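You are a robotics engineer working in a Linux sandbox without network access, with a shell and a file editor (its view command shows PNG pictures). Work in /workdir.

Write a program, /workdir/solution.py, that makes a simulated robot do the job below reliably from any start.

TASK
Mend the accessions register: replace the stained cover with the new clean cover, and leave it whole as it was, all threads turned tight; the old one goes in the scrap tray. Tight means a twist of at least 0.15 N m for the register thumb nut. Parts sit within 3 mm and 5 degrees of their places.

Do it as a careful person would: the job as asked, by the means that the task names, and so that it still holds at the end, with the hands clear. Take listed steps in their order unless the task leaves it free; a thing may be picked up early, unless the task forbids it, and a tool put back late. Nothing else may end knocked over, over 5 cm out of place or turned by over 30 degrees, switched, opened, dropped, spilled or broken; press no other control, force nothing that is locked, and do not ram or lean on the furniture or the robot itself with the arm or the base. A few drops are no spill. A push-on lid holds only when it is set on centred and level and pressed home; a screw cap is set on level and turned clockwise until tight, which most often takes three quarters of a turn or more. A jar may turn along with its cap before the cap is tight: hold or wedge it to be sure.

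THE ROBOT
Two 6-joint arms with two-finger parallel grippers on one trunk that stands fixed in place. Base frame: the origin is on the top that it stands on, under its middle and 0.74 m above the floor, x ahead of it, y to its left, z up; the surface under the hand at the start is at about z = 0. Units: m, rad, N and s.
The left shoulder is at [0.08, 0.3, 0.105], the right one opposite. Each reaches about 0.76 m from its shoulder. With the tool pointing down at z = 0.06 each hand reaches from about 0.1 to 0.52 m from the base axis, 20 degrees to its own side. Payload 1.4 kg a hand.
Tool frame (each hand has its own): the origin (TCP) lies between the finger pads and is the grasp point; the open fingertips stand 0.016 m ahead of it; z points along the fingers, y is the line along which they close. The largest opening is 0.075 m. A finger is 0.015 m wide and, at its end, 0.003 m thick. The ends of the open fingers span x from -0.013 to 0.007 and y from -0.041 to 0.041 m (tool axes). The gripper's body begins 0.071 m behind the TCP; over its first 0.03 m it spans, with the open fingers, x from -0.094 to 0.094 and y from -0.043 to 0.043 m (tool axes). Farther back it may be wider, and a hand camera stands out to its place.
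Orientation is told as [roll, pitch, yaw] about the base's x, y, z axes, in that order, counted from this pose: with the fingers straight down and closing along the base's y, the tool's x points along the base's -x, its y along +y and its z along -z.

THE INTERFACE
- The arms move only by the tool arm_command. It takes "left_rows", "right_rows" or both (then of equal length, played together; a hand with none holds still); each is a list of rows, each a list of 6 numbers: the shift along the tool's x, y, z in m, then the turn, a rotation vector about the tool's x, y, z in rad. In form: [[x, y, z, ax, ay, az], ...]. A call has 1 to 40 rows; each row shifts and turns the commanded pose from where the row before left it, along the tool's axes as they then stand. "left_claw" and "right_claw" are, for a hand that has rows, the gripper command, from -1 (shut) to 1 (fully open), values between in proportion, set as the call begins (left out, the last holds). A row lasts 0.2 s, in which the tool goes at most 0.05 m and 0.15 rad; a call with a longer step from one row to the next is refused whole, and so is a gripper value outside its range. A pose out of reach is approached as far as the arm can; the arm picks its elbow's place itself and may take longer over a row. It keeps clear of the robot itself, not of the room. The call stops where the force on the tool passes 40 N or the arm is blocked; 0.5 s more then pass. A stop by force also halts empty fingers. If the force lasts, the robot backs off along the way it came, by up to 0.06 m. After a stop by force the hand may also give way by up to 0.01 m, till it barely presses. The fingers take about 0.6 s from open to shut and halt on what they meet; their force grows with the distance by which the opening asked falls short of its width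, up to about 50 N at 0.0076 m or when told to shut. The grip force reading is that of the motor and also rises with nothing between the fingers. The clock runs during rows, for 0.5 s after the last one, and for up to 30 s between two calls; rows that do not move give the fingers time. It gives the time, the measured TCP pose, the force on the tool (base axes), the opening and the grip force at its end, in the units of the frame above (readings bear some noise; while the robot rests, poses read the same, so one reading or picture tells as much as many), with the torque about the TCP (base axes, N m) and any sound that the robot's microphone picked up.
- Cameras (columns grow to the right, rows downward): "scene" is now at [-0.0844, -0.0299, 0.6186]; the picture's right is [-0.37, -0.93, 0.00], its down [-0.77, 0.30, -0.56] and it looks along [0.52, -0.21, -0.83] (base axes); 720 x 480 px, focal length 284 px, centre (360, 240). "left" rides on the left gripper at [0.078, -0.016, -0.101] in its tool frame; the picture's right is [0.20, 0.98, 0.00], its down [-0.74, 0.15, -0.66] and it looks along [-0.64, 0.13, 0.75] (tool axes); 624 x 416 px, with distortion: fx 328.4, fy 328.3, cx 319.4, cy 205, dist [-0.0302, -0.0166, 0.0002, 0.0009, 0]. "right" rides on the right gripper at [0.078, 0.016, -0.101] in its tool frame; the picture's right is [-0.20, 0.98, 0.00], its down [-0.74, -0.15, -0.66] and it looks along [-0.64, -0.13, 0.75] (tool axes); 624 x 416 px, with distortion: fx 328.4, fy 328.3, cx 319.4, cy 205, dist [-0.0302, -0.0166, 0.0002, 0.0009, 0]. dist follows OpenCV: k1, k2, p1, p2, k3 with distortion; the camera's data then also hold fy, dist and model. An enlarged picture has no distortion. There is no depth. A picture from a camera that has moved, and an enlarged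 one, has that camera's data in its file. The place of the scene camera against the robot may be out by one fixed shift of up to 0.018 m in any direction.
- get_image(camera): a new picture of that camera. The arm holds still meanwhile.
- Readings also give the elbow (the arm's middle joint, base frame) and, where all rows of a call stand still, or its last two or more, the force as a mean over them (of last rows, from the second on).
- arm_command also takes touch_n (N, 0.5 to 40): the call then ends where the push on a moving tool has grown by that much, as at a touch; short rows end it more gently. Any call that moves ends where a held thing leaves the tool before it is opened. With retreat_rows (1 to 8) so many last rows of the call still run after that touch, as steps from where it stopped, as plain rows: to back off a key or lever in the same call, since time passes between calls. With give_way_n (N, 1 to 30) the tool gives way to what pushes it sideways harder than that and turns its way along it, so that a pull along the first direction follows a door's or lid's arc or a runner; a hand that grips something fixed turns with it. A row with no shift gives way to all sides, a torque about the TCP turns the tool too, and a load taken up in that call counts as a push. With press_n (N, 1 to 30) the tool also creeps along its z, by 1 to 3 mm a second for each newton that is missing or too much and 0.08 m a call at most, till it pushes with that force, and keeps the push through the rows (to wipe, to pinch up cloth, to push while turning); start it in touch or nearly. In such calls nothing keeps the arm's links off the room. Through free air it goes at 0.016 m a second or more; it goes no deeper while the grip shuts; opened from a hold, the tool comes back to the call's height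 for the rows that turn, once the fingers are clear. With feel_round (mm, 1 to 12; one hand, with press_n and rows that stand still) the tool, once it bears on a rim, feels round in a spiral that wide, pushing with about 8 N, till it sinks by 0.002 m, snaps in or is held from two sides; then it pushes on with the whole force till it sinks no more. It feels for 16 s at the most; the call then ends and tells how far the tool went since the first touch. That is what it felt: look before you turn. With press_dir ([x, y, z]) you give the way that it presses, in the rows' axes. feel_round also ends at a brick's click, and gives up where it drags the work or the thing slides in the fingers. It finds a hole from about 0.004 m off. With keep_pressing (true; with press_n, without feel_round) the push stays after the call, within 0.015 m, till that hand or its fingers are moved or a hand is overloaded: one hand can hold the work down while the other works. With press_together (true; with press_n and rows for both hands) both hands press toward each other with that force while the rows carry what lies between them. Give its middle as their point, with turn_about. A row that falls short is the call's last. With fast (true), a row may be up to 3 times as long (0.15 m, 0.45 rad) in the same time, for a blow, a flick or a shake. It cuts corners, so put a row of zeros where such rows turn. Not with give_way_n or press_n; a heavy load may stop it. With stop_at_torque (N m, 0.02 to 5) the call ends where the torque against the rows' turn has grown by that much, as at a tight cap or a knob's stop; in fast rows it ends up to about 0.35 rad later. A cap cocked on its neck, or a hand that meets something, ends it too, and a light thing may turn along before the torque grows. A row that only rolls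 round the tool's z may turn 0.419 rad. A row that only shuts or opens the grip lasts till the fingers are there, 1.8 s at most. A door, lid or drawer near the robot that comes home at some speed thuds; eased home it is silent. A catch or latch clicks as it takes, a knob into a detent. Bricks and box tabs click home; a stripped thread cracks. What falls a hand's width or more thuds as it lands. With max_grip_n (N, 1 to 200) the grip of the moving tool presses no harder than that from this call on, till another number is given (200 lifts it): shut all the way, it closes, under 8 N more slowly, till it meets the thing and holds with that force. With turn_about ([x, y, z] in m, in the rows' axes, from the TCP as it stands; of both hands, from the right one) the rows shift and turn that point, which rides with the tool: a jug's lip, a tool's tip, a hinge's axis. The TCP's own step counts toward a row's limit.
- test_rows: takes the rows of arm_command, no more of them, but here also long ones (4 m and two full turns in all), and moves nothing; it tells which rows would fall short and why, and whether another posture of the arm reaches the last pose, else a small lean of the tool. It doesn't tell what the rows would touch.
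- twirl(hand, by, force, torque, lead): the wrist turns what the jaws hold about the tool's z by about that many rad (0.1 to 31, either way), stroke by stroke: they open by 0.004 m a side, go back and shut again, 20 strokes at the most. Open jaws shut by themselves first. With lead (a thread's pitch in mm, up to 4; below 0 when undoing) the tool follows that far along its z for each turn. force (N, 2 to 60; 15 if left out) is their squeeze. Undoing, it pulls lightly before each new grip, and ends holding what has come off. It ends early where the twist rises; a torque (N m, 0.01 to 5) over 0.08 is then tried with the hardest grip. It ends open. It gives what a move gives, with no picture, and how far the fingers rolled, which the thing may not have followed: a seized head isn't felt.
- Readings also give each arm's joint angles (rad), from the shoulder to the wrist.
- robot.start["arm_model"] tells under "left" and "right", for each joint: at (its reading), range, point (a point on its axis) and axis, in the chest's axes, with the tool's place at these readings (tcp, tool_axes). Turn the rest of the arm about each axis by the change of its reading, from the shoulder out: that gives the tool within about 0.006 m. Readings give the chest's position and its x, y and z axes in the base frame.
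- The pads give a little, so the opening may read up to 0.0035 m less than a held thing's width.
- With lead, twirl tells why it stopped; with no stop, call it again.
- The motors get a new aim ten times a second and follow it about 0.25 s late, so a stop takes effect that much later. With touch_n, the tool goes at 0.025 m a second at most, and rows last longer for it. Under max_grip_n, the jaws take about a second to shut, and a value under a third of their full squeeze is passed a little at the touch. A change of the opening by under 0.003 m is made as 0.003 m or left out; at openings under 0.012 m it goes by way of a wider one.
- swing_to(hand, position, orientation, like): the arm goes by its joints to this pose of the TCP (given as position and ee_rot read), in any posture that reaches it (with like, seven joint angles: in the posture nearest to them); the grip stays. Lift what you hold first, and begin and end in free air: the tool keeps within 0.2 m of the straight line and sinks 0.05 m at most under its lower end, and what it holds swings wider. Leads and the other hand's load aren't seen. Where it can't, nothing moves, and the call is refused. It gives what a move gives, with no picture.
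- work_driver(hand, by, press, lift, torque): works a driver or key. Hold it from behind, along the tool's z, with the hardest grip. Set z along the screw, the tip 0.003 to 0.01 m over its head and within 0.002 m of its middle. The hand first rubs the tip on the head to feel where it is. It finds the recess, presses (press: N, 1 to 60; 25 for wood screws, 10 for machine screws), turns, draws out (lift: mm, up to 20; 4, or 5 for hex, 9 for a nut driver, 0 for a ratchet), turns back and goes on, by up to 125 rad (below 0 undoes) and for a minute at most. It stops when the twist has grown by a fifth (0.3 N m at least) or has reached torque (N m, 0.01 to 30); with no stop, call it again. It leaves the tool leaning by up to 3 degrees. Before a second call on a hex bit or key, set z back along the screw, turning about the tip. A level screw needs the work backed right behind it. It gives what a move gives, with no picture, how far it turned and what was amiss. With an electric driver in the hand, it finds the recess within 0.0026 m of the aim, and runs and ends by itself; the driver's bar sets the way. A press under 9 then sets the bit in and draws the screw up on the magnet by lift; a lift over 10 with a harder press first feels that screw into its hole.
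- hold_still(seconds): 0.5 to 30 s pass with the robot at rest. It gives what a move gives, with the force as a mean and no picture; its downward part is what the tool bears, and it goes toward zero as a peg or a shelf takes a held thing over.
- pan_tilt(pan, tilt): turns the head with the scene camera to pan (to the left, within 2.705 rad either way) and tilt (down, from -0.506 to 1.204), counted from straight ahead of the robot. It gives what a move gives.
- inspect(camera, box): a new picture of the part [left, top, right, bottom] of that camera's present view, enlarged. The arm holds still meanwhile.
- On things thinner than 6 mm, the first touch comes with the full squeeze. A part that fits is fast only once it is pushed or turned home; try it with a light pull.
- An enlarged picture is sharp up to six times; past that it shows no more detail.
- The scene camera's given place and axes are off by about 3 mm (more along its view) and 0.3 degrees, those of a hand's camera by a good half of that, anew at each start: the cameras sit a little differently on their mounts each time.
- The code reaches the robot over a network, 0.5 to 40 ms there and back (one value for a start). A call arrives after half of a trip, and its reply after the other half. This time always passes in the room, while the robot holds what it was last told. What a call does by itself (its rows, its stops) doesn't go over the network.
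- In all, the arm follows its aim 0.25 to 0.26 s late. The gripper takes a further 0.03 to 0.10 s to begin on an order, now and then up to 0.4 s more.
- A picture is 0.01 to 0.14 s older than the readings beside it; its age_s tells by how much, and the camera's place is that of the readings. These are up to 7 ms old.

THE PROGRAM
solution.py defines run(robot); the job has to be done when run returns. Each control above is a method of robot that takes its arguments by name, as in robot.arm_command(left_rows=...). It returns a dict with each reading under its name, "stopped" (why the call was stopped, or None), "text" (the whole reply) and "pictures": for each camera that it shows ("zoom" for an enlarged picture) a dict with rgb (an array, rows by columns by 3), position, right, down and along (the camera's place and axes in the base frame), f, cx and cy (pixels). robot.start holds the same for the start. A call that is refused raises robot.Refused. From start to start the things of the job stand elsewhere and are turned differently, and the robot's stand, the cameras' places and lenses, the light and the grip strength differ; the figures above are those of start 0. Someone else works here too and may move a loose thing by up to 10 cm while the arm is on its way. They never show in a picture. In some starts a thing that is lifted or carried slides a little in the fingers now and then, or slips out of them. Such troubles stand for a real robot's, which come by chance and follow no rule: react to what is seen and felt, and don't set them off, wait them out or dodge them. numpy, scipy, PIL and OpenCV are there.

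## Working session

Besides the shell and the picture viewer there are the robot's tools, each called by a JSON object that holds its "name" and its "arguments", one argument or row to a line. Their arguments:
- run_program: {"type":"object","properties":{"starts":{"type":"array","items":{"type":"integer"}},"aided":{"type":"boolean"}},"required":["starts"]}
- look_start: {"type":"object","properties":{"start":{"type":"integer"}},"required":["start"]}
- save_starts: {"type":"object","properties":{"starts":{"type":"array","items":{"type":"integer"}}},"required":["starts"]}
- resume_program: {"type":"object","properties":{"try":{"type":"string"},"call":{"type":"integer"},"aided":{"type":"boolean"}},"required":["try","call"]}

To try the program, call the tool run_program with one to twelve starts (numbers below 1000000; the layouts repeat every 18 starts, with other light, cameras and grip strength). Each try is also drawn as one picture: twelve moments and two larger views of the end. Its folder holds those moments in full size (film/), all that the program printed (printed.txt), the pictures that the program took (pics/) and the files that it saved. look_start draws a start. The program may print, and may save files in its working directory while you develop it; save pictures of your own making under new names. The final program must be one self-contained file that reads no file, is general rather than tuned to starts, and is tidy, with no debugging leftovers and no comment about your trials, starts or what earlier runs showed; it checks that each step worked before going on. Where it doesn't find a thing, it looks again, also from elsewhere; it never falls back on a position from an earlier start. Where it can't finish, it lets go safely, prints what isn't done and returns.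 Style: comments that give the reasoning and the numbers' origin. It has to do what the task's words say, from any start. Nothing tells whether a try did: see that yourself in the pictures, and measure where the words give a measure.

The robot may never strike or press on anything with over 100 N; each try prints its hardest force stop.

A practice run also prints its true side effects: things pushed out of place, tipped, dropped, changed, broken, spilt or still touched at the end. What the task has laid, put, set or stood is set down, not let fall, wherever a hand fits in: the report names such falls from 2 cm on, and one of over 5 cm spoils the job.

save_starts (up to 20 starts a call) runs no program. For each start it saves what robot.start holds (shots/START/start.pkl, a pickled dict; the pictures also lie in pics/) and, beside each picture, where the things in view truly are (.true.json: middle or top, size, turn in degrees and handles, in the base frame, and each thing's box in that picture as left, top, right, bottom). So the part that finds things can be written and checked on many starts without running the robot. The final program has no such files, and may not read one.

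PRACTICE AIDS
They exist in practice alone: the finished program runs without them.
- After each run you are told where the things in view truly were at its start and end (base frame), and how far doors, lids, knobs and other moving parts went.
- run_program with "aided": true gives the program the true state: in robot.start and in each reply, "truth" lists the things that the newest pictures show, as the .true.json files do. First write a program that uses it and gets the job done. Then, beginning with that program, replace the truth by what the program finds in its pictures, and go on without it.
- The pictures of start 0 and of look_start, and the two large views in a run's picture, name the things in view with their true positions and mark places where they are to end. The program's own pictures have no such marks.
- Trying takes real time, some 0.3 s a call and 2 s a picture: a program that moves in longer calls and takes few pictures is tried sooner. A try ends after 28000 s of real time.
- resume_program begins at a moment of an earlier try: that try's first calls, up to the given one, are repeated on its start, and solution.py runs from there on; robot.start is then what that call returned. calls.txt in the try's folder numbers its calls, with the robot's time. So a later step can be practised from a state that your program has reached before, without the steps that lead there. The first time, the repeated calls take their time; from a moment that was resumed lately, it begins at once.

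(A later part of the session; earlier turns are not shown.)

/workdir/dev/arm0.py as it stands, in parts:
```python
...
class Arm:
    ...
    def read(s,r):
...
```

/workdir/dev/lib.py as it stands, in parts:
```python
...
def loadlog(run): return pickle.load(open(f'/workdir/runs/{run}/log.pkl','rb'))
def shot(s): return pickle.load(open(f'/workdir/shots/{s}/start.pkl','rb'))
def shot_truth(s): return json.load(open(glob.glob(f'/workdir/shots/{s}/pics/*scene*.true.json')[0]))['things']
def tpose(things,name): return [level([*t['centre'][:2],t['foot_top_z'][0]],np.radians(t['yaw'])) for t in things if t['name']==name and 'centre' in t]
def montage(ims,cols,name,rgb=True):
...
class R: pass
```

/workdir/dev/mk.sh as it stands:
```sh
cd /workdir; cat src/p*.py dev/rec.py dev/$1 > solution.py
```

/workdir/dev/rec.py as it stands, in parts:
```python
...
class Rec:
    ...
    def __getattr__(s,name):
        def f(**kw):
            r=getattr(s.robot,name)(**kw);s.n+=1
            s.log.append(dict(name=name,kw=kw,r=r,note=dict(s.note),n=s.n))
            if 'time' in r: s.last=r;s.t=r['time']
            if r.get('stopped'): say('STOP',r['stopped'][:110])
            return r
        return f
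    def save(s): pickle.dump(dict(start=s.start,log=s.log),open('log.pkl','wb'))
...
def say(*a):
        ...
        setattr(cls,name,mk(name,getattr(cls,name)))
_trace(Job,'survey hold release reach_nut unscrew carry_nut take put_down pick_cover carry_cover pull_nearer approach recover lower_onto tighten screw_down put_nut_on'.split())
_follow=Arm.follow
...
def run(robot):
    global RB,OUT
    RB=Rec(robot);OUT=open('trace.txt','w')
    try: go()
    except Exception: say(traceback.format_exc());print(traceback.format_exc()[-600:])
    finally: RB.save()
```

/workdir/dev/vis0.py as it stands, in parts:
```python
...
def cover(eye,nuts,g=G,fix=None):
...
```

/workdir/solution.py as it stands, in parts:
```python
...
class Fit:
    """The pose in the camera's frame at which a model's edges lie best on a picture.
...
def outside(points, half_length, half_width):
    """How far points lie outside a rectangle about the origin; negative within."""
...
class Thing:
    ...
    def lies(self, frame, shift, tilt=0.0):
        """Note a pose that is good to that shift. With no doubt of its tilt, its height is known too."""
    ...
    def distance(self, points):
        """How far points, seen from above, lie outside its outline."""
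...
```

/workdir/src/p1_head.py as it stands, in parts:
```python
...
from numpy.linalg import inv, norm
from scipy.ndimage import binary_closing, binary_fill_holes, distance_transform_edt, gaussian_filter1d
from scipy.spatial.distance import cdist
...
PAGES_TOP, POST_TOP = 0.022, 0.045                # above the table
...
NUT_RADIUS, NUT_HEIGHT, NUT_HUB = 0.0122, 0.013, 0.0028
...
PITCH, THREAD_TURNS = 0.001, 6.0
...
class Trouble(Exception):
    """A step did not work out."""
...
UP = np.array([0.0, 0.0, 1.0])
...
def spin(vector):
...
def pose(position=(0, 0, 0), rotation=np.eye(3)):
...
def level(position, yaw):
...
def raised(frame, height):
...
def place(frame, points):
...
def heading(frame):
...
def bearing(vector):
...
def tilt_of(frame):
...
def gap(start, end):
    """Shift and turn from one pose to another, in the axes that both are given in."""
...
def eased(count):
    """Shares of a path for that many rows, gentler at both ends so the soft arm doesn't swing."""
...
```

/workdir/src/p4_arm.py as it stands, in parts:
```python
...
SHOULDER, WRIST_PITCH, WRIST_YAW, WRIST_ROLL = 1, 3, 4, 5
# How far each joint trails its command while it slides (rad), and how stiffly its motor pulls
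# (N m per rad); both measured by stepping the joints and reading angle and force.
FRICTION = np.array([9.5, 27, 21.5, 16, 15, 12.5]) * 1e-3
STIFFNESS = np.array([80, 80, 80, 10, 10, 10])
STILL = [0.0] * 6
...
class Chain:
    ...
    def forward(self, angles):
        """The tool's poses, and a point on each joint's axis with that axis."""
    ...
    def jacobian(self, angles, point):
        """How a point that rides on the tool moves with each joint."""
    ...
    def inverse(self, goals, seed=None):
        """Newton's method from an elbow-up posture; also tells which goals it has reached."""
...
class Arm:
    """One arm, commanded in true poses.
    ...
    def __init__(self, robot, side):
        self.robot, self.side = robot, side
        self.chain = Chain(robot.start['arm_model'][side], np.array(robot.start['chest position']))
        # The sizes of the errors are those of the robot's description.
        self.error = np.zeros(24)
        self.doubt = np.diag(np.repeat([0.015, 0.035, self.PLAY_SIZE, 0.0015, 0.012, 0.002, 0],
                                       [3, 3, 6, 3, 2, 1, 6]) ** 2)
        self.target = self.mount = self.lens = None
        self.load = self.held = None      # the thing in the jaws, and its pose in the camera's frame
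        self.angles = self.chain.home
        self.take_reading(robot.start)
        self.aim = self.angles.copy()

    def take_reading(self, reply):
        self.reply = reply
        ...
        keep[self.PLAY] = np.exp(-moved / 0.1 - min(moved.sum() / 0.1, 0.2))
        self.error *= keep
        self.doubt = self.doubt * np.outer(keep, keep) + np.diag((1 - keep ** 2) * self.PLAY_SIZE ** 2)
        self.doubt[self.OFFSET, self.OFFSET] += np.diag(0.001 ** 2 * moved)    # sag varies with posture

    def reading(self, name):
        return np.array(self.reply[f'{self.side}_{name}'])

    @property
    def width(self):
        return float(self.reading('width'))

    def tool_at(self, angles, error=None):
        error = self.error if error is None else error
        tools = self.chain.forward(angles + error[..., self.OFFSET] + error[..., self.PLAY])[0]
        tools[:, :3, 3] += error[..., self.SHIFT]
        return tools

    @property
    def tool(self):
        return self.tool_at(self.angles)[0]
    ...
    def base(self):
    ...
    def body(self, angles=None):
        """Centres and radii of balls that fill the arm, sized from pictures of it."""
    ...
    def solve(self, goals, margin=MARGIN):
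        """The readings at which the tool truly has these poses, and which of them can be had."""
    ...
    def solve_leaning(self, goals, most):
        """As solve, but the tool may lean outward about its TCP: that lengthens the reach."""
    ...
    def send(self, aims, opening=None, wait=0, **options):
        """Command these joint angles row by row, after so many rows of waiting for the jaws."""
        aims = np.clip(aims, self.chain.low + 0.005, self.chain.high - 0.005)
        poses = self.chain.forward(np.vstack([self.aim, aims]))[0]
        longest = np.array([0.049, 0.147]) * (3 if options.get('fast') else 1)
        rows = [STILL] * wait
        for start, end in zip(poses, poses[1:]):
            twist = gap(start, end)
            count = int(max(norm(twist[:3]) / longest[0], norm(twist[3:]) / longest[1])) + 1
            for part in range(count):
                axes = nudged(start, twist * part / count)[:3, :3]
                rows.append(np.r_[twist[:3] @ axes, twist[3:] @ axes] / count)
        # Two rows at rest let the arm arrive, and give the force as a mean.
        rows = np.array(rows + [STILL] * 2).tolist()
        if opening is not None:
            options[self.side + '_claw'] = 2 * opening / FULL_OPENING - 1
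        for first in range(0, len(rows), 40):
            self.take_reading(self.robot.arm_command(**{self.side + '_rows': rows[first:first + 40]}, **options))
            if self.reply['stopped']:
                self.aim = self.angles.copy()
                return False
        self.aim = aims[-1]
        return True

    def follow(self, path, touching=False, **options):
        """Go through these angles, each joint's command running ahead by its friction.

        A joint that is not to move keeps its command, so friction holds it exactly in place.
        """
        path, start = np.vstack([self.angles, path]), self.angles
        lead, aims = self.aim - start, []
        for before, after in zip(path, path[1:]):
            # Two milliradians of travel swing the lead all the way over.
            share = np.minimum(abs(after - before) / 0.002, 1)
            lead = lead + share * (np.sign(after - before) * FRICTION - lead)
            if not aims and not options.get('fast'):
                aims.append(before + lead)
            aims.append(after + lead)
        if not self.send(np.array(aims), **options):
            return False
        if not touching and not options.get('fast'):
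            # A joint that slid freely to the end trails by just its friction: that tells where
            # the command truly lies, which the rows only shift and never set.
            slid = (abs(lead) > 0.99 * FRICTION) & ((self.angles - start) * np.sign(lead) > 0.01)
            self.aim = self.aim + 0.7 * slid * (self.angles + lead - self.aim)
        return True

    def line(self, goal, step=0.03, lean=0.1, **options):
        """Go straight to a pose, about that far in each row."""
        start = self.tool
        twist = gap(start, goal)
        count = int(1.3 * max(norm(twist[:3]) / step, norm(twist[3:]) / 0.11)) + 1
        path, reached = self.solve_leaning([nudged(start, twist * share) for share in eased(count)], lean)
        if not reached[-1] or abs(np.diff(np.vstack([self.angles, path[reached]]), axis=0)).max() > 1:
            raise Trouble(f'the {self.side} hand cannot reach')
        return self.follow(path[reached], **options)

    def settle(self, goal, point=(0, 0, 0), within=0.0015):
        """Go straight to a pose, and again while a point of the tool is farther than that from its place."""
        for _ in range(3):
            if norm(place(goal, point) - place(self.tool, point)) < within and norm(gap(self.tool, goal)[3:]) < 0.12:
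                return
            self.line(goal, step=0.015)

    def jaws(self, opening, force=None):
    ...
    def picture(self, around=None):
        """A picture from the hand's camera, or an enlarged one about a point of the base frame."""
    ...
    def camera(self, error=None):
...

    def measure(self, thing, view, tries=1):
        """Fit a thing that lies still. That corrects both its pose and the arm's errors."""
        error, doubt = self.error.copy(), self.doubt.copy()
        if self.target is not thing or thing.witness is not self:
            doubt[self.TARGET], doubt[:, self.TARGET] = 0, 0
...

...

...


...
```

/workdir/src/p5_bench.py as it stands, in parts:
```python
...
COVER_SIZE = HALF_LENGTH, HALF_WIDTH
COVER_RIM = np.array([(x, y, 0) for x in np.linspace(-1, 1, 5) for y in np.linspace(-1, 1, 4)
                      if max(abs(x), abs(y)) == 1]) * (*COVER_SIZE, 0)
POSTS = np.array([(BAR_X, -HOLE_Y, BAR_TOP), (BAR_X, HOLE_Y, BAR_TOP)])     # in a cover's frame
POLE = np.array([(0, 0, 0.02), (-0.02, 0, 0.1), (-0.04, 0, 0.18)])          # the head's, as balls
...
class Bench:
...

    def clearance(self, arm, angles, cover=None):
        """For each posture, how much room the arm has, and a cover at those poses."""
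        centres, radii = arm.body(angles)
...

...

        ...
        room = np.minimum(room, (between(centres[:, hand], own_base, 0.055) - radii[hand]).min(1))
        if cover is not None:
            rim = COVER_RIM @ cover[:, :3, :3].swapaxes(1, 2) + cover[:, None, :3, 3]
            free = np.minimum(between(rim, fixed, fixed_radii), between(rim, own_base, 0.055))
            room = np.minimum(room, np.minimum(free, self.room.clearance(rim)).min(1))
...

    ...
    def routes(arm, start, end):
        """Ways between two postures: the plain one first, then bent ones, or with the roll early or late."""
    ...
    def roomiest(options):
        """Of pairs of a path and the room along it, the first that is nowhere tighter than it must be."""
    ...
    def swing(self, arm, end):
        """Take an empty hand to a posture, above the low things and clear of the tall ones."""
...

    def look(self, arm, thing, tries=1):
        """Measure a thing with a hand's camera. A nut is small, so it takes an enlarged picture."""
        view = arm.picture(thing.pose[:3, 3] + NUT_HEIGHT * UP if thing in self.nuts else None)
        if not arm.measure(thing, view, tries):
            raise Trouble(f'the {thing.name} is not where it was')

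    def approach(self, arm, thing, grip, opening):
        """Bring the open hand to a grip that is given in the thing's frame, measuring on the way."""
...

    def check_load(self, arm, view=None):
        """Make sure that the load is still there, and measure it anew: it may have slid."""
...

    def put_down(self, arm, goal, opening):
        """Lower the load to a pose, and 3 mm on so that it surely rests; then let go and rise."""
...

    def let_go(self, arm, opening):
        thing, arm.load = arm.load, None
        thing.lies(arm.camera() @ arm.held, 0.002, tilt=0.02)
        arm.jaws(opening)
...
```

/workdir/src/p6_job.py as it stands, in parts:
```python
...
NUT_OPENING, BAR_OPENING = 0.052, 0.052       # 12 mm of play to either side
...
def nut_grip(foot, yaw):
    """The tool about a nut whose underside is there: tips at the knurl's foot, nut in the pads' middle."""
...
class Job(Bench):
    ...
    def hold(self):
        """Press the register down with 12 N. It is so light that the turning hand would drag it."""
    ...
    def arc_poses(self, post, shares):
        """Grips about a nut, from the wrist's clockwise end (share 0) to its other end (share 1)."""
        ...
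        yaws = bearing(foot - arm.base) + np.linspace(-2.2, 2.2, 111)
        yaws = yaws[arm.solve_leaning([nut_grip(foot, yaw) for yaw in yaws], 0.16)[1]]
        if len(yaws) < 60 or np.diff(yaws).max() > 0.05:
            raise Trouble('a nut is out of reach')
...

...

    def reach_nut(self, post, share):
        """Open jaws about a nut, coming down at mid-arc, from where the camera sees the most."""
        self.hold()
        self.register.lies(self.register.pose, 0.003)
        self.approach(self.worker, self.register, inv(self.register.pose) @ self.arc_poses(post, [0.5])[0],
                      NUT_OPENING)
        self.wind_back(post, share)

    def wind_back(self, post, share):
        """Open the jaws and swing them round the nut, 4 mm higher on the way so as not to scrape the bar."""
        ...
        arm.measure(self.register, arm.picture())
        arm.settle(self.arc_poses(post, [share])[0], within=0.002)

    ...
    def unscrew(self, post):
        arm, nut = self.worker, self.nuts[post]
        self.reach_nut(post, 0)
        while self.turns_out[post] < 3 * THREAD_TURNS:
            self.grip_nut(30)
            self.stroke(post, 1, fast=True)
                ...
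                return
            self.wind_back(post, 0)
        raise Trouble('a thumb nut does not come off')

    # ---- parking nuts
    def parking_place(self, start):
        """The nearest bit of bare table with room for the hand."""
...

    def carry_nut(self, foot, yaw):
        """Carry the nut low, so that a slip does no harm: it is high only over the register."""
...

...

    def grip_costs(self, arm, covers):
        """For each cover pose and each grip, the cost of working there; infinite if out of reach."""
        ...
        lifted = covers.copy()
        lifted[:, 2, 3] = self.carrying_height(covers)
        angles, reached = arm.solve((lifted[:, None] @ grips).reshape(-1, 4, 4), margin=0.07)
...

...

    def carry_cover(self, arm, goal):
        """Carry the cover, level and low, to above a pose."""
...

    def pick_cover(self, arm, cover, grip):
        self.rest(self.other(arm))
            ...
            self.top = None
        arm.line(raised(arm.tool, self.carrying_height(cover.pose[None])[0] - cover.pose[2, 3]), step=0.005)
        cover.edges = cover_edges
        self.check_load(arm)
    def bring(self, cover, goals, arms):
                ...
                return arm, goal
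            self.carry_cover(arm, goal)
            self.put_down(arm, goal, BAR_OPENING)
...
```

```bash
cd /workdir && cat > dev/t9.py <<'E'
exec(open('/workdir/dev/lib.py').read())
for s in range(18):
    T=shot_truth(s);st=shot(s);rb=R();rb.start=st;a=Arm(rb,'left')
    c=tpose(T,'stained cover')[0];print(s,norm((place(c,POSTS)-a.base)[:,:2],axis=1).round(3),a.base.round(3)[:2],end=' | ')
print()
L=loadlog('013_start31');rb=R();rb.start=L['start'];j=Job(rb)
for e in L['log']:
    if e['n'] in (96,101,103,104) and 'left_position' in e['r']:
        for a in j.arms: a.take_reading(e['r'])
        print(e['n'],j.clearance(j.arms[0],j.arms[0].angles[None]))
        c,r=j.arms[0].body();d,q=j.arms[1].body();D=cdist(c[0],d[0])-r[:,None]-q;print(np.unravel_index(D.argmin(),D.shape),D.shape)
print(j.arms[0].chain.low,j.arms[0].chain.high)
E
python3 dev/t9.py; grep "fit register_edges OK" runs/013_start20/trace.txt | cut -c1-100 | head -14
```

```text
0 [0.37  0.406] [0.06 0.3 ] | 1 [0.341 0.419] [0.06 0.3 ] | 2 [0.312 0.376] [0.06 0.3 ] | 3 [0.315 0.363] [0.06 0.3 ] | 4 [0.221 0.28 ] [0.06 0.3 ] | 5 [0.318 0.354] [0.06 0.3 ] | 6 [0.355 0.435] [0.06 0.3 ] | 7 [0.311 0.38 ] [0.06 0.3 ] | 8 [0.173 0.24 ] [0.06 0.3 ] | 9 [0.262 0.343] [0.06 0.3 ] | 10 [0.284 0.322] [0.06 0.3 ] | 11 [0.231 0.303] [0.06 0.3 ] | 12 [0.282 0.289] [0.06 0.3 ] | 13 [0.373 0.44 ] [0.06 0.3 ] | 14 [0.226 0.292] [0.06 0.3 ] | 15 [0.268 0.337] [0.06 0.3 ] | 16 [0.338 0.423] [0.06 0.3 ] | 17 [0.404 0.418] [0.06 0.3 ] | 
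101 [0.09]
(np.int64(24), np.int64(24)) (28, 28)
103 [0.093]
(np.int64(24), np.int64(24)) (28, 28)
104 [0.012]
(np.int64(23), np.int64(19)) (28, 28)
[-2.583 -1.536  0.035 -1.536  0.035 -2.059] [3.019 2.059 3.054 1.536 3.107 2.059]
[5 12] fit register_edges OK 316 0.860 [ 0.8 -2.6 -0.1] [-0.5 -0.2 -1. ]
[11 25] fit register_edges OK 207 0.690 [-11.5  -0.8   1.8] [ 1.4 -2.3  3.6]
[19 46] fit register_edges OK 202 0.700 [-11.9  10.3   2.2] [-1.7  0.4 -4.9]
[21 48] fit register_edges OK 176 0.740 [-0.1  1.5 -0.7] [-0.1  0.1 -0.3]
[26 55] fit register_edges OK 147 0.740 [ 5.1 -0.4 -2.8] [0.3 0.3 0. ]
[33 71] fit register_edges OK 143 0.730 [-0.8 -0.8 -1.3] [ 0.   0.2 -0.1]
[38 83] fit register_edges OK 144 0.740 [ 0.1 -0.8 -1.6] [ 0.1  0.1 -0.1]
[43 96] fit register_edges OK 139 0.700 [ 0.3 -0.5 -1. ] [ 0.1  0.1 -0.1]
[48 109] fit register_edges OK 146 0.730 [-0.5  0.4  0. ] [-0.1  0.   0. ]
[53 122] fit register_edges OK 147 0.740 [ 0.7  0.1 -0.4] [0.  0.1 0. ]
[58 135] fit register_edges OK 148 0.730 [ 0.1 -0.2 -0.3] [-0.   0.1  0. ]
[65 151] fit register_edges OK 140 0.680 [ 0.1 -0.4 -0.8] [ 0.1  0.1 -0. ]
[72 166] fit register_edges OK 147 0.730 [ 0.1  0.4 -0.1] [-0.   0.1  0. ]
[77 179] fit register_edges OK 145 0.700 [ 0.4 -0.4 -0.6] [ 0.1 -0.   0. ]
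```

```bash
cd /workdir && cat > dev/t9.py <<'E'
exec(open('/workdir/dev/lib.py').read())
rb=R();rb.start=shot(0);a=Arm(rb,'left')
for r in (.17,.34,.38,.40,.42,.44,.46,.48):
    ys=np.linspace(-2,2,11);G=np.array([nut_grip(a.base+[r,0,.041],y) for y in ys]);q,ok=a.solve_leaning(G,.5)
    print(r,np.array([tilt_of(t) for t in a.tool_at(q)]).round(2),q[[0,5,10]][:,3].round(2),q[[0,5,10]][:,5].round(2),ok.all())
E
python3 dev/t9.py
```

```text
0.17 [0. 0. 0. 0. 0. 0. 0. 0. 0. 0. 0.] [1.15 1.07 1.15] [-1.75  0.    1.75] True
0.34 [0. 0. 0. 0. 0. 0. 0. 0. 0. 0. 0.] [1.08 1.16 1.08] [-1.88  0.    1.88] True
0.38 [0. 0. 0. 0. 0. 0. 0. 0. 0. 0. 0.] [1.13 1.24 1.13] [-1.89  0.    1.9 ] True
0.4 [0. 0. 0. 0. 0. 0. 0. 0. 0. 0. 0.] [1.16 1.3  1.16] [-1.9  0.   1.9] True
0.42 [0. 0. 0. 0. 0. 0. 0. 0. 0. 0. 0.] [1.2  1.38 1.2 ] [-1.91  0.    1.91] True
0.44 [0. 0. 0. 0. 0. 0. 0. 0. 0. 0. 0.] [1.25 1.48 1.25] [-1.91  0.    1.91] True
0.46 [0.   0.   0.   0.02 0.06 0.06 0.06 0.02 0.   0.   0.  ] [1.31 1.48 1.31] [-1.91  0.    1.91] True
0.48 [0.   0.   0.04 0.08 0.12 0.12 0.12 0.08 0.04 0.   0.  ] [1.39 1.49 1.39] [-1.92  0.    1.92] True
```

```bash
cd /workdir && python3 - <<'E'
import re
def sub(f,a,b):
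    s=open(f).read();assert s.count(a)==1,(f,a,s.count(a));open(f,'w').write(s.replace(a,b))
f='src/p4_arm.py'
sub(f,"""# How far each joint trails its command while it slides (rad), and how stiffly its motor pulls
# (N m per rad); both measured by stepping the joints and reading angle and force.
FRICTION = np.array([9.5, 27, 21.5, 16, 15, 12.5]) * 1e-3
""","""# How far each joint trails its command while it slides (rad, at a reach of 0.37 m), and how stiffly
# its motor pulls (N m per rad); both measured by stepping the joints and reading angle and force.
FRICTION = np.array([7, 21, 19, 14, 13.5, 12]) * 1e-3
""")
sub(f,"""        self.aim = self.angles.copy()

    def take_reading""","""        self.aim = self.angles.copy()     # the joints' command: rows only shift it, so it must be tracked
        self.drag = np.ones(6)            # this arm's friction, as a share of the usual

    def take_reading""")
sub(f,"""            if self.reply['stopped']:
                self.aim""","""            # A row that falls short ends the call too, though it isn't told as a stop.
            if self.reply['stopped'] or 'out of reach' in self.reply['text']:
                self.aim""")
s=open(f).read();a=s.index("    def follow(");b=s.index("    def line(self, goal")
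s=s[:a]+'''    def friction(self, angles):
        """The shoulder's friction grows with its load, and so with the reach."""
        reach = norm((self.tool_at(angles)[0, :3, 3] - self.base)[:2])
        return FRICTION * self.drag * [1, reach / 0.37, 1, 1, 1, 1]

    def follow(self, path, touching=False, **options):
        """Go through these angles, each joint's command running ahead by its friction.

        A joint that is not to move keeps its command, so friction holds it exactly in place.
        """
        friction, lead, aims = self.friction(path[-1]), self.aim - self.angles, []
        for before, after in zip([self.angles, *path], path):
            # Two milliradians of travel swing the lead all the way over.
            share = np.minimum(abs(after - before) / 0.002, 1)
            lead = lead + share * (np.sign(after - before) * friction - lead)
            if not aims and not options.get('fast'):
                aims.append(before + lead)
            aims.append(after + lead)
        if not self.send(np.array(aims), **options):
            return False
        if not touching and not options.get('fast'):
            # A joint that slid freely to the end trails by just its friction. So its miss tells
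            # how wrong the friction and the tracked command are; less surely after a long swing.
            way = np.sign(lead) * (abs(lead) > 0.99 * friction)
            overshoot = way * (self.angles - path[-1]) * (0.8 if len(path) < 10 else 0.3)
            self.drag = np.clip(self.drag - 0.2 * np.clip(overshoot / FRICTION, -0.4, 0.4), 0.6, 1.5)
            self.aim = self.aim + way * (overshoot + self.friction(path[-1]) - friction)
        return True

'''+s[b:]
open(f,'w').write(s)
sub(f,"""    def settle(self, goal, point=(0, 0, 0), within=0.0015):
        \"\"\"Go straight to a pose, and again while a point of the tool is farther than that from its place.\"\"\"
        for _ in range(3):
            if norm(place(goal, point) - place(self.tool, point)) < within and norm(gap(self.tool, goal)[3:]) < 0.12:
                return
            self.line(goal, step=0.015)
""","""    def settle(self, goal, within=0.002):
        \"\"\"Go straight to a pose, and again while the TCP is farther than that from it.\"\"\"
        for _ in range(3):
            miss = gap(self.tool, goal)
            if norm(miss[:3]) < within and abs(miss[5]) < 0.03:
                return
            self.line(goal, step=0.015, lean=0.3)

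    def dip_steps(self, goal, point):
        \"\"\"The turns of shoulder and wrist that take a point of the load to its place at that pose.\"\"\"
        here = self.load_pose @ pose(point)
        angles = self.angles + self.error[self.OFFSET]
        slopes = np.vstack([self.chain.jacobian(angles, here[:3, 3] - self.error[self.SHIFT]),
                            self.chain.forward(angles)[2][0, :, 2]])
        steps, joints = np.zeros(6), [SHOULDER, WRIST_PITCH, WRIST_YAW, WRIST_ROLL]
        steps[joints] = np.linalg.solve(slopes[:, joints], gap(here, goal @ pose(point))[[0, 1, 2, 5]])
        return steps

    def take_aim(self, goal, point):
        \"\"\"Inch the wrist till a dip of the shoulder alone will do. True if it was so already.

        Friction makes the big joints miss by millimetres, but a step of 0.002 rad in the wrist
        is only 0.4 mm at the fingers.
        \"\"\"
        for attempt in range(6):
            steps = self.dip_steps(goal, point)
            way = np.sign(steps) * (abs(steps) > [1, 1, 1, 0.002, 0.002, 0.006])
            if not way.any():
                return attempt == 0
            # A joint that already pulls that way follows one to one; another is turned round gently.
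            lead = np.maximum(way * (self.aim - self.angles), 0.8 * self.friction(self.angles))
            self.send(np.where(way, self.angles + steps + way * lead, self.aim)[None])
        return False

    def dip(self, goal, point):
        \"\"\"Turn the shoulder alone till the load would be as low as that pose.\"\"\"
        steps = self.dip_steps(goal, point) * (np.arange(6) == SHOULDER)
        self.follow(self.angles + eased(6)[:, None] * steps, touching=True)
""")
sub(f,"""    def measure(self, thing""","""    @property
    def load_pose(self):
        return self.camera() @ self.held

    def measure(self, thing""")

f='src/p5_bench.py'
s=open(f).read();a=s.index("    def check_load(");b=s.index("    def put_down(")
s=s[:a]+'''    def check_load(self, arm):
        """Make sure that the load is still there, and measure it anew: it may have slid."""
        thing = arm.load
        if arm.width > 0.018:
            view, doubt = arm.picture(), np.diag(np.repeat([0.006, 0.05], 3) ** 2)
            if thing in self.nuts:
                # A nut's size tells its distance only roughly, so it is taken to slide downward.
                view, down = arm.picture(arm.load_pose[:3, 3] + NUT_HEIGHT * UP), arm.camera()[2, :3]
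                doubt[:3, :3] = 0.003 ** 2 * np.outer(down, down) + 0.0002 ** 2 * np.eye(3)
            fit = Fit(view, thing.edges, arm.held, doubt, tries=10)
            if fit.convincing:
                arm.held = fit.pose
                return
        raise Trouble(f'the {thing.name} has slipped')

    def carrying_height(self, load, poses):
        """Only just clear of what is beneath, so that a load that slips comes to no harm."""
        posts = (place(self.register.pose, POSTS)[:, :2] - poses[:, None, :2, 3]) @ poses[:, :2, :2]
        rims = (RIM * (*load.half_size, 0)) @ poses[:, :3, :3].swapaxes(1, 2) + poses[:, None, :3, 3]
        beside = np.minimum(self.register.distance(rims), self.tray.distance(rims)).min(1)
        return np.maximum(np.interp(outside(posts, *load.half_size).min(1), (0.03, 0.08), (POST_TOP + 0.012, 0.025)),
                          np.interp(beside, (0.02, 0.06), (0.04, 0.025)))

    def lift(self, arm):
        height = self.carrying_height(arm.load, arm.load_pose[None])[0]
        arm.line(raised(arm.tool, height - arm.load_pose[2, 3]), step=0.005, lean=0.3)

    def carry(self, arm, goal):
        """Carry the load, level and low, to above a pose."""
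        lean = 0.3 if arm.load in self.nuts else 0.08

        def above(poses):
            heights = self.carrying_height(arm.load, poses)
            return np.array([level((*frame[:2, 3], z), heading(frame)) for frame, z in zip(poses, heights)])

        def options():
            for path in self.routes(arm, arm.angles, end[0]):
                poses = above(arm.tool_at(path) @ inv(arm.grip))
                path, reached = arm.solve_leaning(poses @ arm.grip, lean)
                if reached.mean() > 0.9 and reached[-1]:
                    yield path[reached], self.clearance(arm, path[reached], poses[reached])

        end, reached = arm.solve_leaning(above(goal[None]) @ arm.grip, lean)
        if not reached[0]:
            raise Trouble(f'the {arm.side} hand cannot reach')
        through = arm.follow(self.roomiest(options()))
        self.check_load(arm)
        if not through:
            raise Trouble(f'the {arm.load.name} was stopped on its way')

'''+s[b:]
open(f,'w').write(s)
sub(f,"""COVER_RIM = np.array([(x, y, 0) for x in np.linspace(-1, 1, 5) for y in np.linspace(-1, 1, 4)
                      if max(abs(x), abs(y)) == 1]) * (*COVER_SIZE, 0)
""","""RIM = np.array([(x, y, 0) for x in np.linspace(-1, 1, 5) for y in np.linspace(-1, 1, 4) if max(abs(x), abs(y)) == 1])
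COVER_RIM = RIM * (*COVER_SIZE, 0)
""")
sub(f,'''    def clearance(self, arm, angles, cover=None):
        """For each posture, how much room the arm has, and a cover at those poses."""''','''    def clearance(self, arm, angles, loads=None):
        """For each posture, how much room the arm has, and its load at those poses."""''')
sub(f,"""        if cover is not None:
            rim = COVER_RIM @ cover[:, :3, :3].swapaxes(1, 2) + cover[:, None, :3, 3]
""","""        if loads is not None:
            rim = (RIM * (*arm.load.half_size, 0)) @ loads[:, :3, :3].swapaxes(1, 2) + loads[:, None, :3, 3]
""")
sub(f,"thing.lies(arm.camera() @ arm.held, 0.002, tilt=0.02)","thing.lies(arm.load_pose, 0.002, tilt=0.02)")
sub(f,"""            view, doubt = arm.picture(), np.diag(np.repeat([0.006, 0.05], 3) ** 2)
            if thing in self.nuts:
                # A nut's size tells its distance only roughly, so it is taken to slide downward.
                view, down = arm.picture(arm.load_pose[:3, 3] + NUT_HEIGHT * UP), arm.camera()[2, :3]
                doubt[:3, :3] = 0.003 ** 2 * np.outer(down, down) + 0.0002 ** 2 * np.eye(3)
            fit = Fit(view, thing.edges, arm.held, doubt, tries=10)
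""","""            doubt = np.diag(np.repeat([0.006, 0.05], 3) ** 2)
            if thing in self.nuts:
                # A nut's size tells its distance only roughly, so it is taken to slide downward.
                down = arm.camera()[2, :3]
                doubt[:3, :3] = 0.003 ** 2 * np.outer(down, down) + 0.0002 ** 2 * np.eye(3)
            fit = Fit(self.view_of(arm, thing, arm.load_pose), thing.edges, arm.held, doubt, tries=10)
""")
sub(f,'''    def look(self, arm, thing, tries=1):
        """Measure a thing with a hand's camera. A nut is small, so it takes an enlarged picture."""
        view = arm.picture(thing.pose[:3, 3] + NUT_HEIGHT * UP if thing in self.nuts else None)
        if not arm.measure(thing, view, tries):
''','''    def view_of(self, arm, thing, frame):
        """A picture from the hand. A nut is small, so it takes an enlarged one."""
        return arm.picture(frame[:3, 3] + NUT_HEIGHT * UP if thing in self.nuts else None)

    def look(self, arm, thing, tries=1):
        if not arm.measure(thing, self.view_of(arm, thing, thing.pose), tries):
''')

f='src/p6_job.py'
sub(f,"""        yaws = yaws[arm.solve_leaning([nut_grip(foot, yaw) for yaw in yaws], 0.16)[1]]
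""","""        angles, reached = arm.solve_leaning([nut_grip(foot, yaw) for yaw in yaws], 0.2)
        yaws = yaws[reached & (abs(angles[:, WRIST_ROLL]) < arm.chain.high[WRIST_ROLL] - 0.07)]
""")
sub(f,'''    def reach_nut(self, post, share):
        """Open jaws about a nut, coming down at mid-arc, from where the camera sees the most."""
        self.hold()
        self.register.lies(self.register.pose, 0.003)
        self.approach(self.worker, self.register, inv(self.register.pose) @ self.arc_poses(post, [0.5])[0],
                      NUT_OPENING)
        self.wind_back(post, share)
''','''    def viewing_grip(self, post):
        """The grip, in the register's frame, at which the hand is upright and its camera faces the cover."""
        shares = np.linspace(0.2, 0.8, 13)
        poses = self.arc_poses(post, shares)
        upright = self.worker.solve(raised(poses, 0.012), margin=0.08)[1]
        grips = inv(self.register.pose) @ poses
        facing = grips[:, :2, 0] @ POSTS[post, :2] / norm(POSTS[post, :2])
        return grips[np.argmax(3 * upright + facing - 2 * abs(shares - 0.5))]

    def reach_nut(self, post):
        self.hold()
        self.register.lies(self.register.pose, 0.003)
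        self.approach(self.worker, self.register, self.viewing_grip(post), NUT_OPENING)
''')
sub(f,"""        self.reach_nut(post, 0)
        while self.turns_out[post] < 3 * THREAD_TURNS:
""","""        self.reach_nut(post)
        while self.turns_out[post] < 3 * THREAD_TURNS:
            self.wind_back(post, 0)
""")
sub(f,"""                return
            self.wind_back(post, 0)
""","""                return
""")
sub(f,"arm.settle(self.arc_poses(post, [share])[0], within=0.002)","arm.settle(self.arc_poses(post, [share])[0], within=0.003)")
s=open(f).read();a=s.index("    def carry_nut(");b=s.index("    def grip_costs(")
s=s[:a]+'''    def park_nut(self):
        arm, nut = self.worker, self.worker.load
        self.lift(arm)
        spot = self.parking_place(arm.tool[:3, 3] * [1, 1, 0])
        goal = nut_grip(spot, bearing(spot - arm.base)) @ inv(arm.grip)
        self.carry(arm, goal)
        self.put_down(arm, level(spot, heading(goal)), NUT_OPENING)
        nut.lies(level(nut.pose[:3, 3] * [1, 1, 0], 0), 0.003)

    def take_nut_off(self, post):
        if self.turns_out[post] is not None:
            self.unscrew(post)
            self.park_nut()
        self.look(self.worker, self.nuts[post], tries=20)

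    # ---- moving covers

'''+s[b:]
a=s.index("    def carry_cover(");b=s.index("    def pick_cover(");s=s[:a]+s[b:]
s=s.replace("self.carry_cover(","self.carry(").replace("self.carrying_height(covers)","self.carrying_height(self.new, covers)")
s=s.replace("        arm.line(raised(arm.tool, self.carrying_height(cover.pose[None])[0] - cover.pose[2, 3]), step=0.005)\n","        self.lift(arm)\n")
open(f,'w').write(s)
sub('dev/rec.py',"if r.get('stopped'): say('STOP',r['stopped'][:110])","if r.get('stopped'): say('STOP',r['stopped'][:110])\n            for k in r:\n                if 'reach' in k or 'sound' in k or 'hear' in k or 'leant' in k: say('NOTE',k[:30],str(r[k])[:110])")
sub('dev/rec.py',"carry_nut take put_down pick_cover carry_cover","park_nut take put_down pick_cover carry")
sub('dev/rec.py',"say(traceback.format_exc());print(traceback.format_exc()[-600:])","t='\\n'.join(l[:150] for l in traceback.format_exc().split('\\n') if l.strip(' ~^') and ' in g' not in l and 'say(' not in l);say(t[-900:]);print(t[-500:])")
E
grep -n "def raised" -A2 src/p1_head.py; bash dev/mk.sh e10.py; python3 -c "import ast;ast.parse(open('/workdir/solution.py').read())"; python3 -m pyflakes solution.py 2>&1 | head
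```

```text
68:def raised(frame, height):
69-    return pose(height * UP) @ frame
70-
python3.13: No module named pyflakes
```

```bash
cd /workdir && python3 - <<'E'
f='src/p5_bench.py'
s=open(f).read();a=s.index("        thing = arm.load\n        if arm.width > 0.018:");b=s.index("    def carrying_height(")
s=s[:a]+'''        thing, down = arm.load, arm.camera()[2, :3]
        view = self.view_of(arm, thing, arm.load_pose)
        # A nut's size tells its distance only roughly, so it is first taken to have slid straight down.
        slides = [0.003 ** 2 * np.outer(down, down) + 0.0002 ** 2 * np.eye(3), 0.003 ** 2 * np.eye(3)]
        for slide in slides if thing in self.nuts else [0.006 ** 2 * np.eye(3)]:
            fit = Fit(view, thing.edges, arm.held, block_diag(slide, 0.05 ** 2 * np.eye(3)), tries=10)
            if fit.convincing and arm.width > 0.018:
                arm.held = fit.pose
                return
        raise Trouble(f'the {thing.name} has slipped')

'''+s[b:]
open(f,'w').write(s)
f='src/p1_head.py';s=open(f).read();s=s.replace("from scipy.ndimage","from scipy.linalg import block_diag\nfrom scipy.ndimage");open(f,'w').write(s)
E
bash dev/mk.sh e10.py
```

```text
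(no output)
```

{"name": "run_program", "arguments": {
  "starts": [20,31],
  "aided": true
}}

```text
start 20: the program ran to its end; ended at 382 s after 166 calls; force stops 0; side effects: none; picture: runs/014_start20/film.png
truly, at the start (base frame, m): accessions register middle [0.347, 0.01, 0.023], turned -85.0 degrees; clean cover middle [0.299, 0.289, 0.007], turned 69.0 degrees; register thumb nut middle [0.297, 0.097, 0.042], turned -85.0 degrees; register thumb nut middle [0.38, 0.105, 0.042], turned -85.0 degrees; stained cover middle [0.347, 0.01, 0.029], turned -85.0 degrees; scrap tray top [0.34, -0.28, 0.004], turned -90.0 degrees; scrap tray middle [0.34, -0.28, 0.012], turned -90.0 degrees; register leaflet middle [0.604, 0.128, 0.133], turned -91.0 degrees
truly, at the end (base frame, m): accessions register middle [0.348, 0.01, 0.023], turned -85.0 degrees; clean cover middle [0.38, 0.32, 0.007], turned 72.0 degrees; register thumb nut middle [0.221, 0.092, 0.007], turned 22.0 degrees; register thumb nut middle [0.408, 0.171, 0.007], turned 54.0 degrees; stained cover middle [0.339, -0.292, 0.011], turned -90.0 degrees; scrap tray top [0.34, -0.28, 0.004], turned -90.0 degrees; register leaflet middle [0.604, 0.128, 0.133], turned -91.0 degrees; scrap tray middle [0.34, -0.28, 0.012], turned -90.0 degrees

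start 31: the program ran to its end; ended at 202 s after 80 calls; force stops 0; side effects: register old is still touched; register nut0 is still touched; picture: runs/014_start31/film.png
truly, at the start (base frame, m): accessions register middle [0.374, 0.127, 0.023], turned -144.0 degrees; clean cover middle [0.52, 0.396, 0.007], turned -168.0 degrees; register thumb nut middle [0.423, 0.215, 0.042], turned -144.0 degrees; register thumb nut middle [0.472, 0.147, 0.042], turned -144.0 degrees; stained cover middle [0.374, 0.127, 0.029], turned -144.0 degrees; scrap tray top [0.184, -0.085, 0.004], turned -135.0 degrees; scrap tray middle [0.184, -0.085, 0.012], turned -135.0 degrees; register leaflet middle [0.632, -0.024, 0.133], turned -135.0 degrees
truly, at the end (base frame, m): accessions register middle [0.375, 0.127, 0.023], turned -144.0 degrees; clean cover middle [0.424, 0.376, 0.007], turned -168.0 degrees; register thumb nut middle [0.338, 0.225, 0.048], turned 30.0 degrees; register thumb nut middle [0.473, 0.146, 0.042], turned -144.0 degrees; stained cover middle [0.375, 0.127, 0.029], turned -144.0 degrees; scrap tray top [0.184, -0.085, 0.004], turned -135.0 degrees; scrap tray middle [0.184, -0.085, 0.012], turned -135.0 degrees; register leaflet middle [0.632, -0.024, 0.133], turned -135.0 degrees

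  File "solution.py", line 1501, in <lambda>
    stages([('find',Job.find_things),('pull',Job.draw_near_new_cover),('nut0',lambda j:j.take_nut_off(j.posts_near_first()[0])),('nut1',lambda j:j.tak
  File "solution.py", line 1291, in take_nut_off
    self.park_nut()
  File "solution.py", line 1284, in park_nut
    self.carry(arm, goal)
  File "solution.py", line 1061, in carry
    raise Trouble(f'the {arm.load.name} was stopped on its way')
<run_path>.Trouble: the thumb nut was stopped on its way
```

```bash
cd /workdir && grep -v "  mv\|fit .* OK" runs/014_start31/trace.txt | cut -c1-170 | head -36; grep "  mv" runs/014_start31/trace.txt | tail -8 | cut -c1-150; echo; grep -v "  mv\|fit .* OK" runs/014_start20/trace.txt | cut -c1-120 | grep -v "> "
```

```text
[0 0] ===== find
[0 0] > survey 
[7 15] CHECKPOINT find call 7
[7 15] ===== pull
[7 15] > pull_nearer clean cover
[7 15] > approach left clean cover  0.040
[20 42] CHECKPOINT pull call 20
[20 42] ===== nut0
[20 42] > unscrew 0
[20 42] > reach_nut 0
[20 42] > hold
[30 75] > approach left register  0.052
[38 88] fit register_edges FAIL 29 0.150 [-0.9 -0.4 -0.1] [ 0.  -0.  -0.1]
[77 199] > park_nut
[78 200] > carry left 
[79 202] NOTE left hand out of reach, approa row 7 (row 7: the arm would meet the other arm; short by 0.016 m and 0.105 rad)
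[80 202] Traceback (most recent call last):
  File "solution.py", line 1491, in run
    try: go()
    stages([('find',Job.find_things),('pull',Job.draw_near_new_cover),('nut0',lambda j:j.take_nut_off(j.posts_near_first()[0])),('nut1',lambda j:j.tak
  File "solution.py", line 1486, in stages
  File "solution.py", line 1501, in <lambda>
    stages([('find',Job.find_things),('pull',Job.draw_near_new_cover),('nut0',lambda j:j.take_nut_off(j.posts_near_first()[0])),('nut1',lambda j:j.tak
  File "solution.py", line 1291, in take_nut_off
    self.park_nut()
  File "solution.py", line 1284, in park_nut
    self.carry(arm, goal)
  File "solution.py", line 1061, in carry
    raise Trouble(f'the {arm.load.name} was stopped on its way')
<run_path>.Trouble: the thumb nut was stopped on its way
[68 173]   mv l 16 F T tcp [428.3 201.9  60.4] miss [-0.6 -5.2  1.3] [  7  -1  -1  -2 -14 -11] w 23.500 F [ 4.8 -0.2  0.7] Mz -0.100
[69 178]   mv l 14 F  tcp [430.  210.3  60.6] miss [ 0.4 -0.1  0.8] [  1   5 -10   8   3   6] w 51.500 F [ 3.3 -1.6 -0.2] Mz 0.060
[72 185]   mv l 17 F T tcp [428.3 202.7  61. ] miss [-0.8 -4.4  1.2] [  5   0  -2   1 -14 -11] w 23.800 F [ 4.6 -0.6  0.7] Mz -0.090
[73 190]   mv l 14 F  tcp [430.6 209.6  62.3] miss [ 0.9 -0.9  1.9] [ 3  1 -8  5  3  5] w 51.700 F [ 3.5 -1.7  1. ] Mz 0.040
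[76 197]   mv l 17 F T tcp [428.5 203.1  61.4] miss [-0.5 -4.   1. ] [  3   2  -4   3 -18  -8] w 24.000 F [ 5.1 -0.1  0.8] Mz -0.070
[77 199]   mv l 3  T tcp [427.2 203.1  68.2] miss [-1.3  0.  -2.2] [1 4 2 3 0 6] w 24.000 F [ 0.3  1.2 -2.3] Mz -0.050
[78 200]   mv l 2   tcp [426.1 203.3  74.8] miss [-1.1  0.2 -1. ] [ 1  5 -3  8  2  1] w 24.000 F [-0.7  1.4 -2.7] Mz -0.010
[79 202]   mv l 25   tcp [341.5 215.1  59.9] miss [35.4 -5.4  4.9] [-166  -52   39   10    1 1577] w 24.000 F [ 4.4  0.2 -0.2] Mz 0.040

[0 0] ===== find
[7 16] CHECKPOINT find call 7
[7 16] ===== pull
[8 18] CHECKPOINT pull call 8
[8 18] ===== nut0
[68 171] fit nut_edges FAIL 36 0.250 [ 0.1  2.  -2.2] [ 0.8 -2.7 -2.4]
[74 180] CHECKPOINT nut0 call 74
[74 180] ===== nut1
[132 317] CHECKPOINT nut1 call 132
[132 317] ===== scrap
[155 367] CHECKPOINT scrap call 155
[155 367] ===== bare
[166 382] CHECKPOINT bare call 166
```

View /workdir/runs/014_start20/film.png

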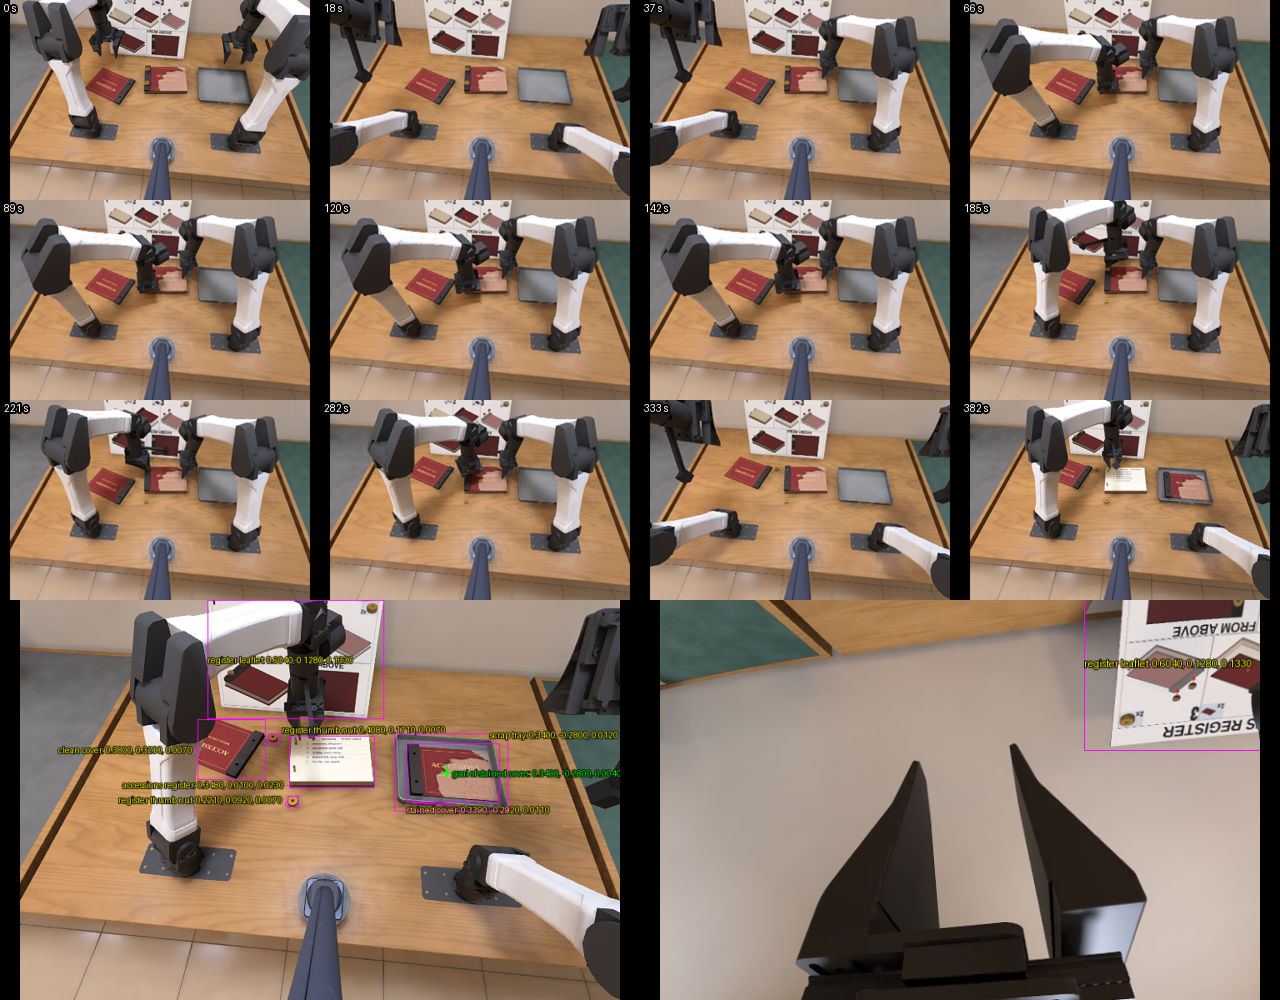

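```bash
cd /workdir && cat > dev/t9.py <<'E'
exec(open('/workdir/dev/lib.py').read())
L=loadlog('014_start31');rb=R();rb.start=L['start'];j=Job(rb);a,b=j.arms
for e in L['log']:
    if e['n']==79:
        C=a.read_pose.copy();q=a.angles.copy();Q=[]
        for row in e['kw']['left_rows']:
            C=C@pose(row[:3],spin(row[3:]));q=a.chain.inverse(C[None],q)[0][0];Q.append(q)
        Q=np.array(Q);print(j.clearance(a,Q)[:16]);print(Q[:16,5]);print(a.tool_at(Q)[:10,:3,3].T)
        c,r=a.body(Q[6]);d,s=b.body();D=cdist(c[0],d[0])-r[:,None]-s
        for k in np.argsort(D.ravel())[:5]: i,m=np.unravel_index(k,D.shape);print(i,m,D[i,m].round(3),c[0,i],d[0,m])
        print(b.angles,b.tool)
    if 'left_position' in e['r']:
        for x in j.arms: x.take_reading(e['r'])
E
python3 dev/t9.py; ls runs/014_start31/film; ls runs/014_start20/pics | tail -22 | grep png
```

```text
[0.095 0.079 0.065 0.051 0.038 0.023 0.013 0.01  0.009 0.012 0.019 0.028 0.04  0.052 0.064 0.076]
[1.932 1.876 1.808 1.729 1.637 1.53  1.407 1.269 1.194 1.12  1.041 0.964 0.884 0.806 0.73  0.654]
[[0.418 0.396 0.382 0.367 0.352 0.335 0.317 0.298 0.288 0.278]
 [0.213 0.218 0.223 0.225 0.227 0.229 0.232 0.235 0.236 0.237]
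 [0.064 0.065 0.065 0.059 0.049 0.049 0.05  0.045 0.043 0.04 ]]
23 19 0.013 [0.318 0.155 0.162] [0.291 0.088 0.216]
23 21 0.018 [0.318 0.155 0.162] [0.267 0.069 0.14 ]
23 24 0.031 [0.318 0.155 0.162] [0.303 0.097 0.093]
23 20 0.034 [0.318 0.155 0.162] [0.27  0.059 0.189]
23 22 0.045 [0.318 0.155 0.162] [0.328 0.045 0.143]
[ 1.034  0.533  1.475  0.98   1.427 -1.737] [[ 0.934 -0.355 -0.046  0.304]
 [-0.339 -0.918  0.203  0.074]
 [-0.115 -0.174 -0.978  0.042]
 [ 0.     0.     0.     1.   ]]
00_0s.png
01_11s.png
02_25s.png
03_42s.png
04_56s.png
05_73s.png
06_88s.png
07_110s.png
08_124s.png
09_156s.png
10_178s.png
11_202s.png
173_right.png
175_right.png
180_right.png
183_right.png
185_right.png
193_scene.png
194_zoom.png
197_left.png
198_zoom.png
200_left.png
201_zoom.png
```

```bash
cd /workdir && python3 - <<'E'
exec(open('/workdir/dev/lib.py').read())
L=loadlog('014_start20')
ims=[list(e['r']['pictures'].values())[0]['rgb'] for e in L['log'] if e['n']>155 and e['name'] in('get_image','inspect')][1:]
print([i.shape for i in ims])
montage([cv2.resize(i,(624,416),interpolation=cv2.INTER_AREA) for i in [ims[0],ims[1],ims[2],ims[3]]],2,'tmp/m.png')
E
```

```text
[(480, 720, 3), (416, 624, 3), (414, 624, 3), (416, 624, 3), (414, 624, 3)]
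```

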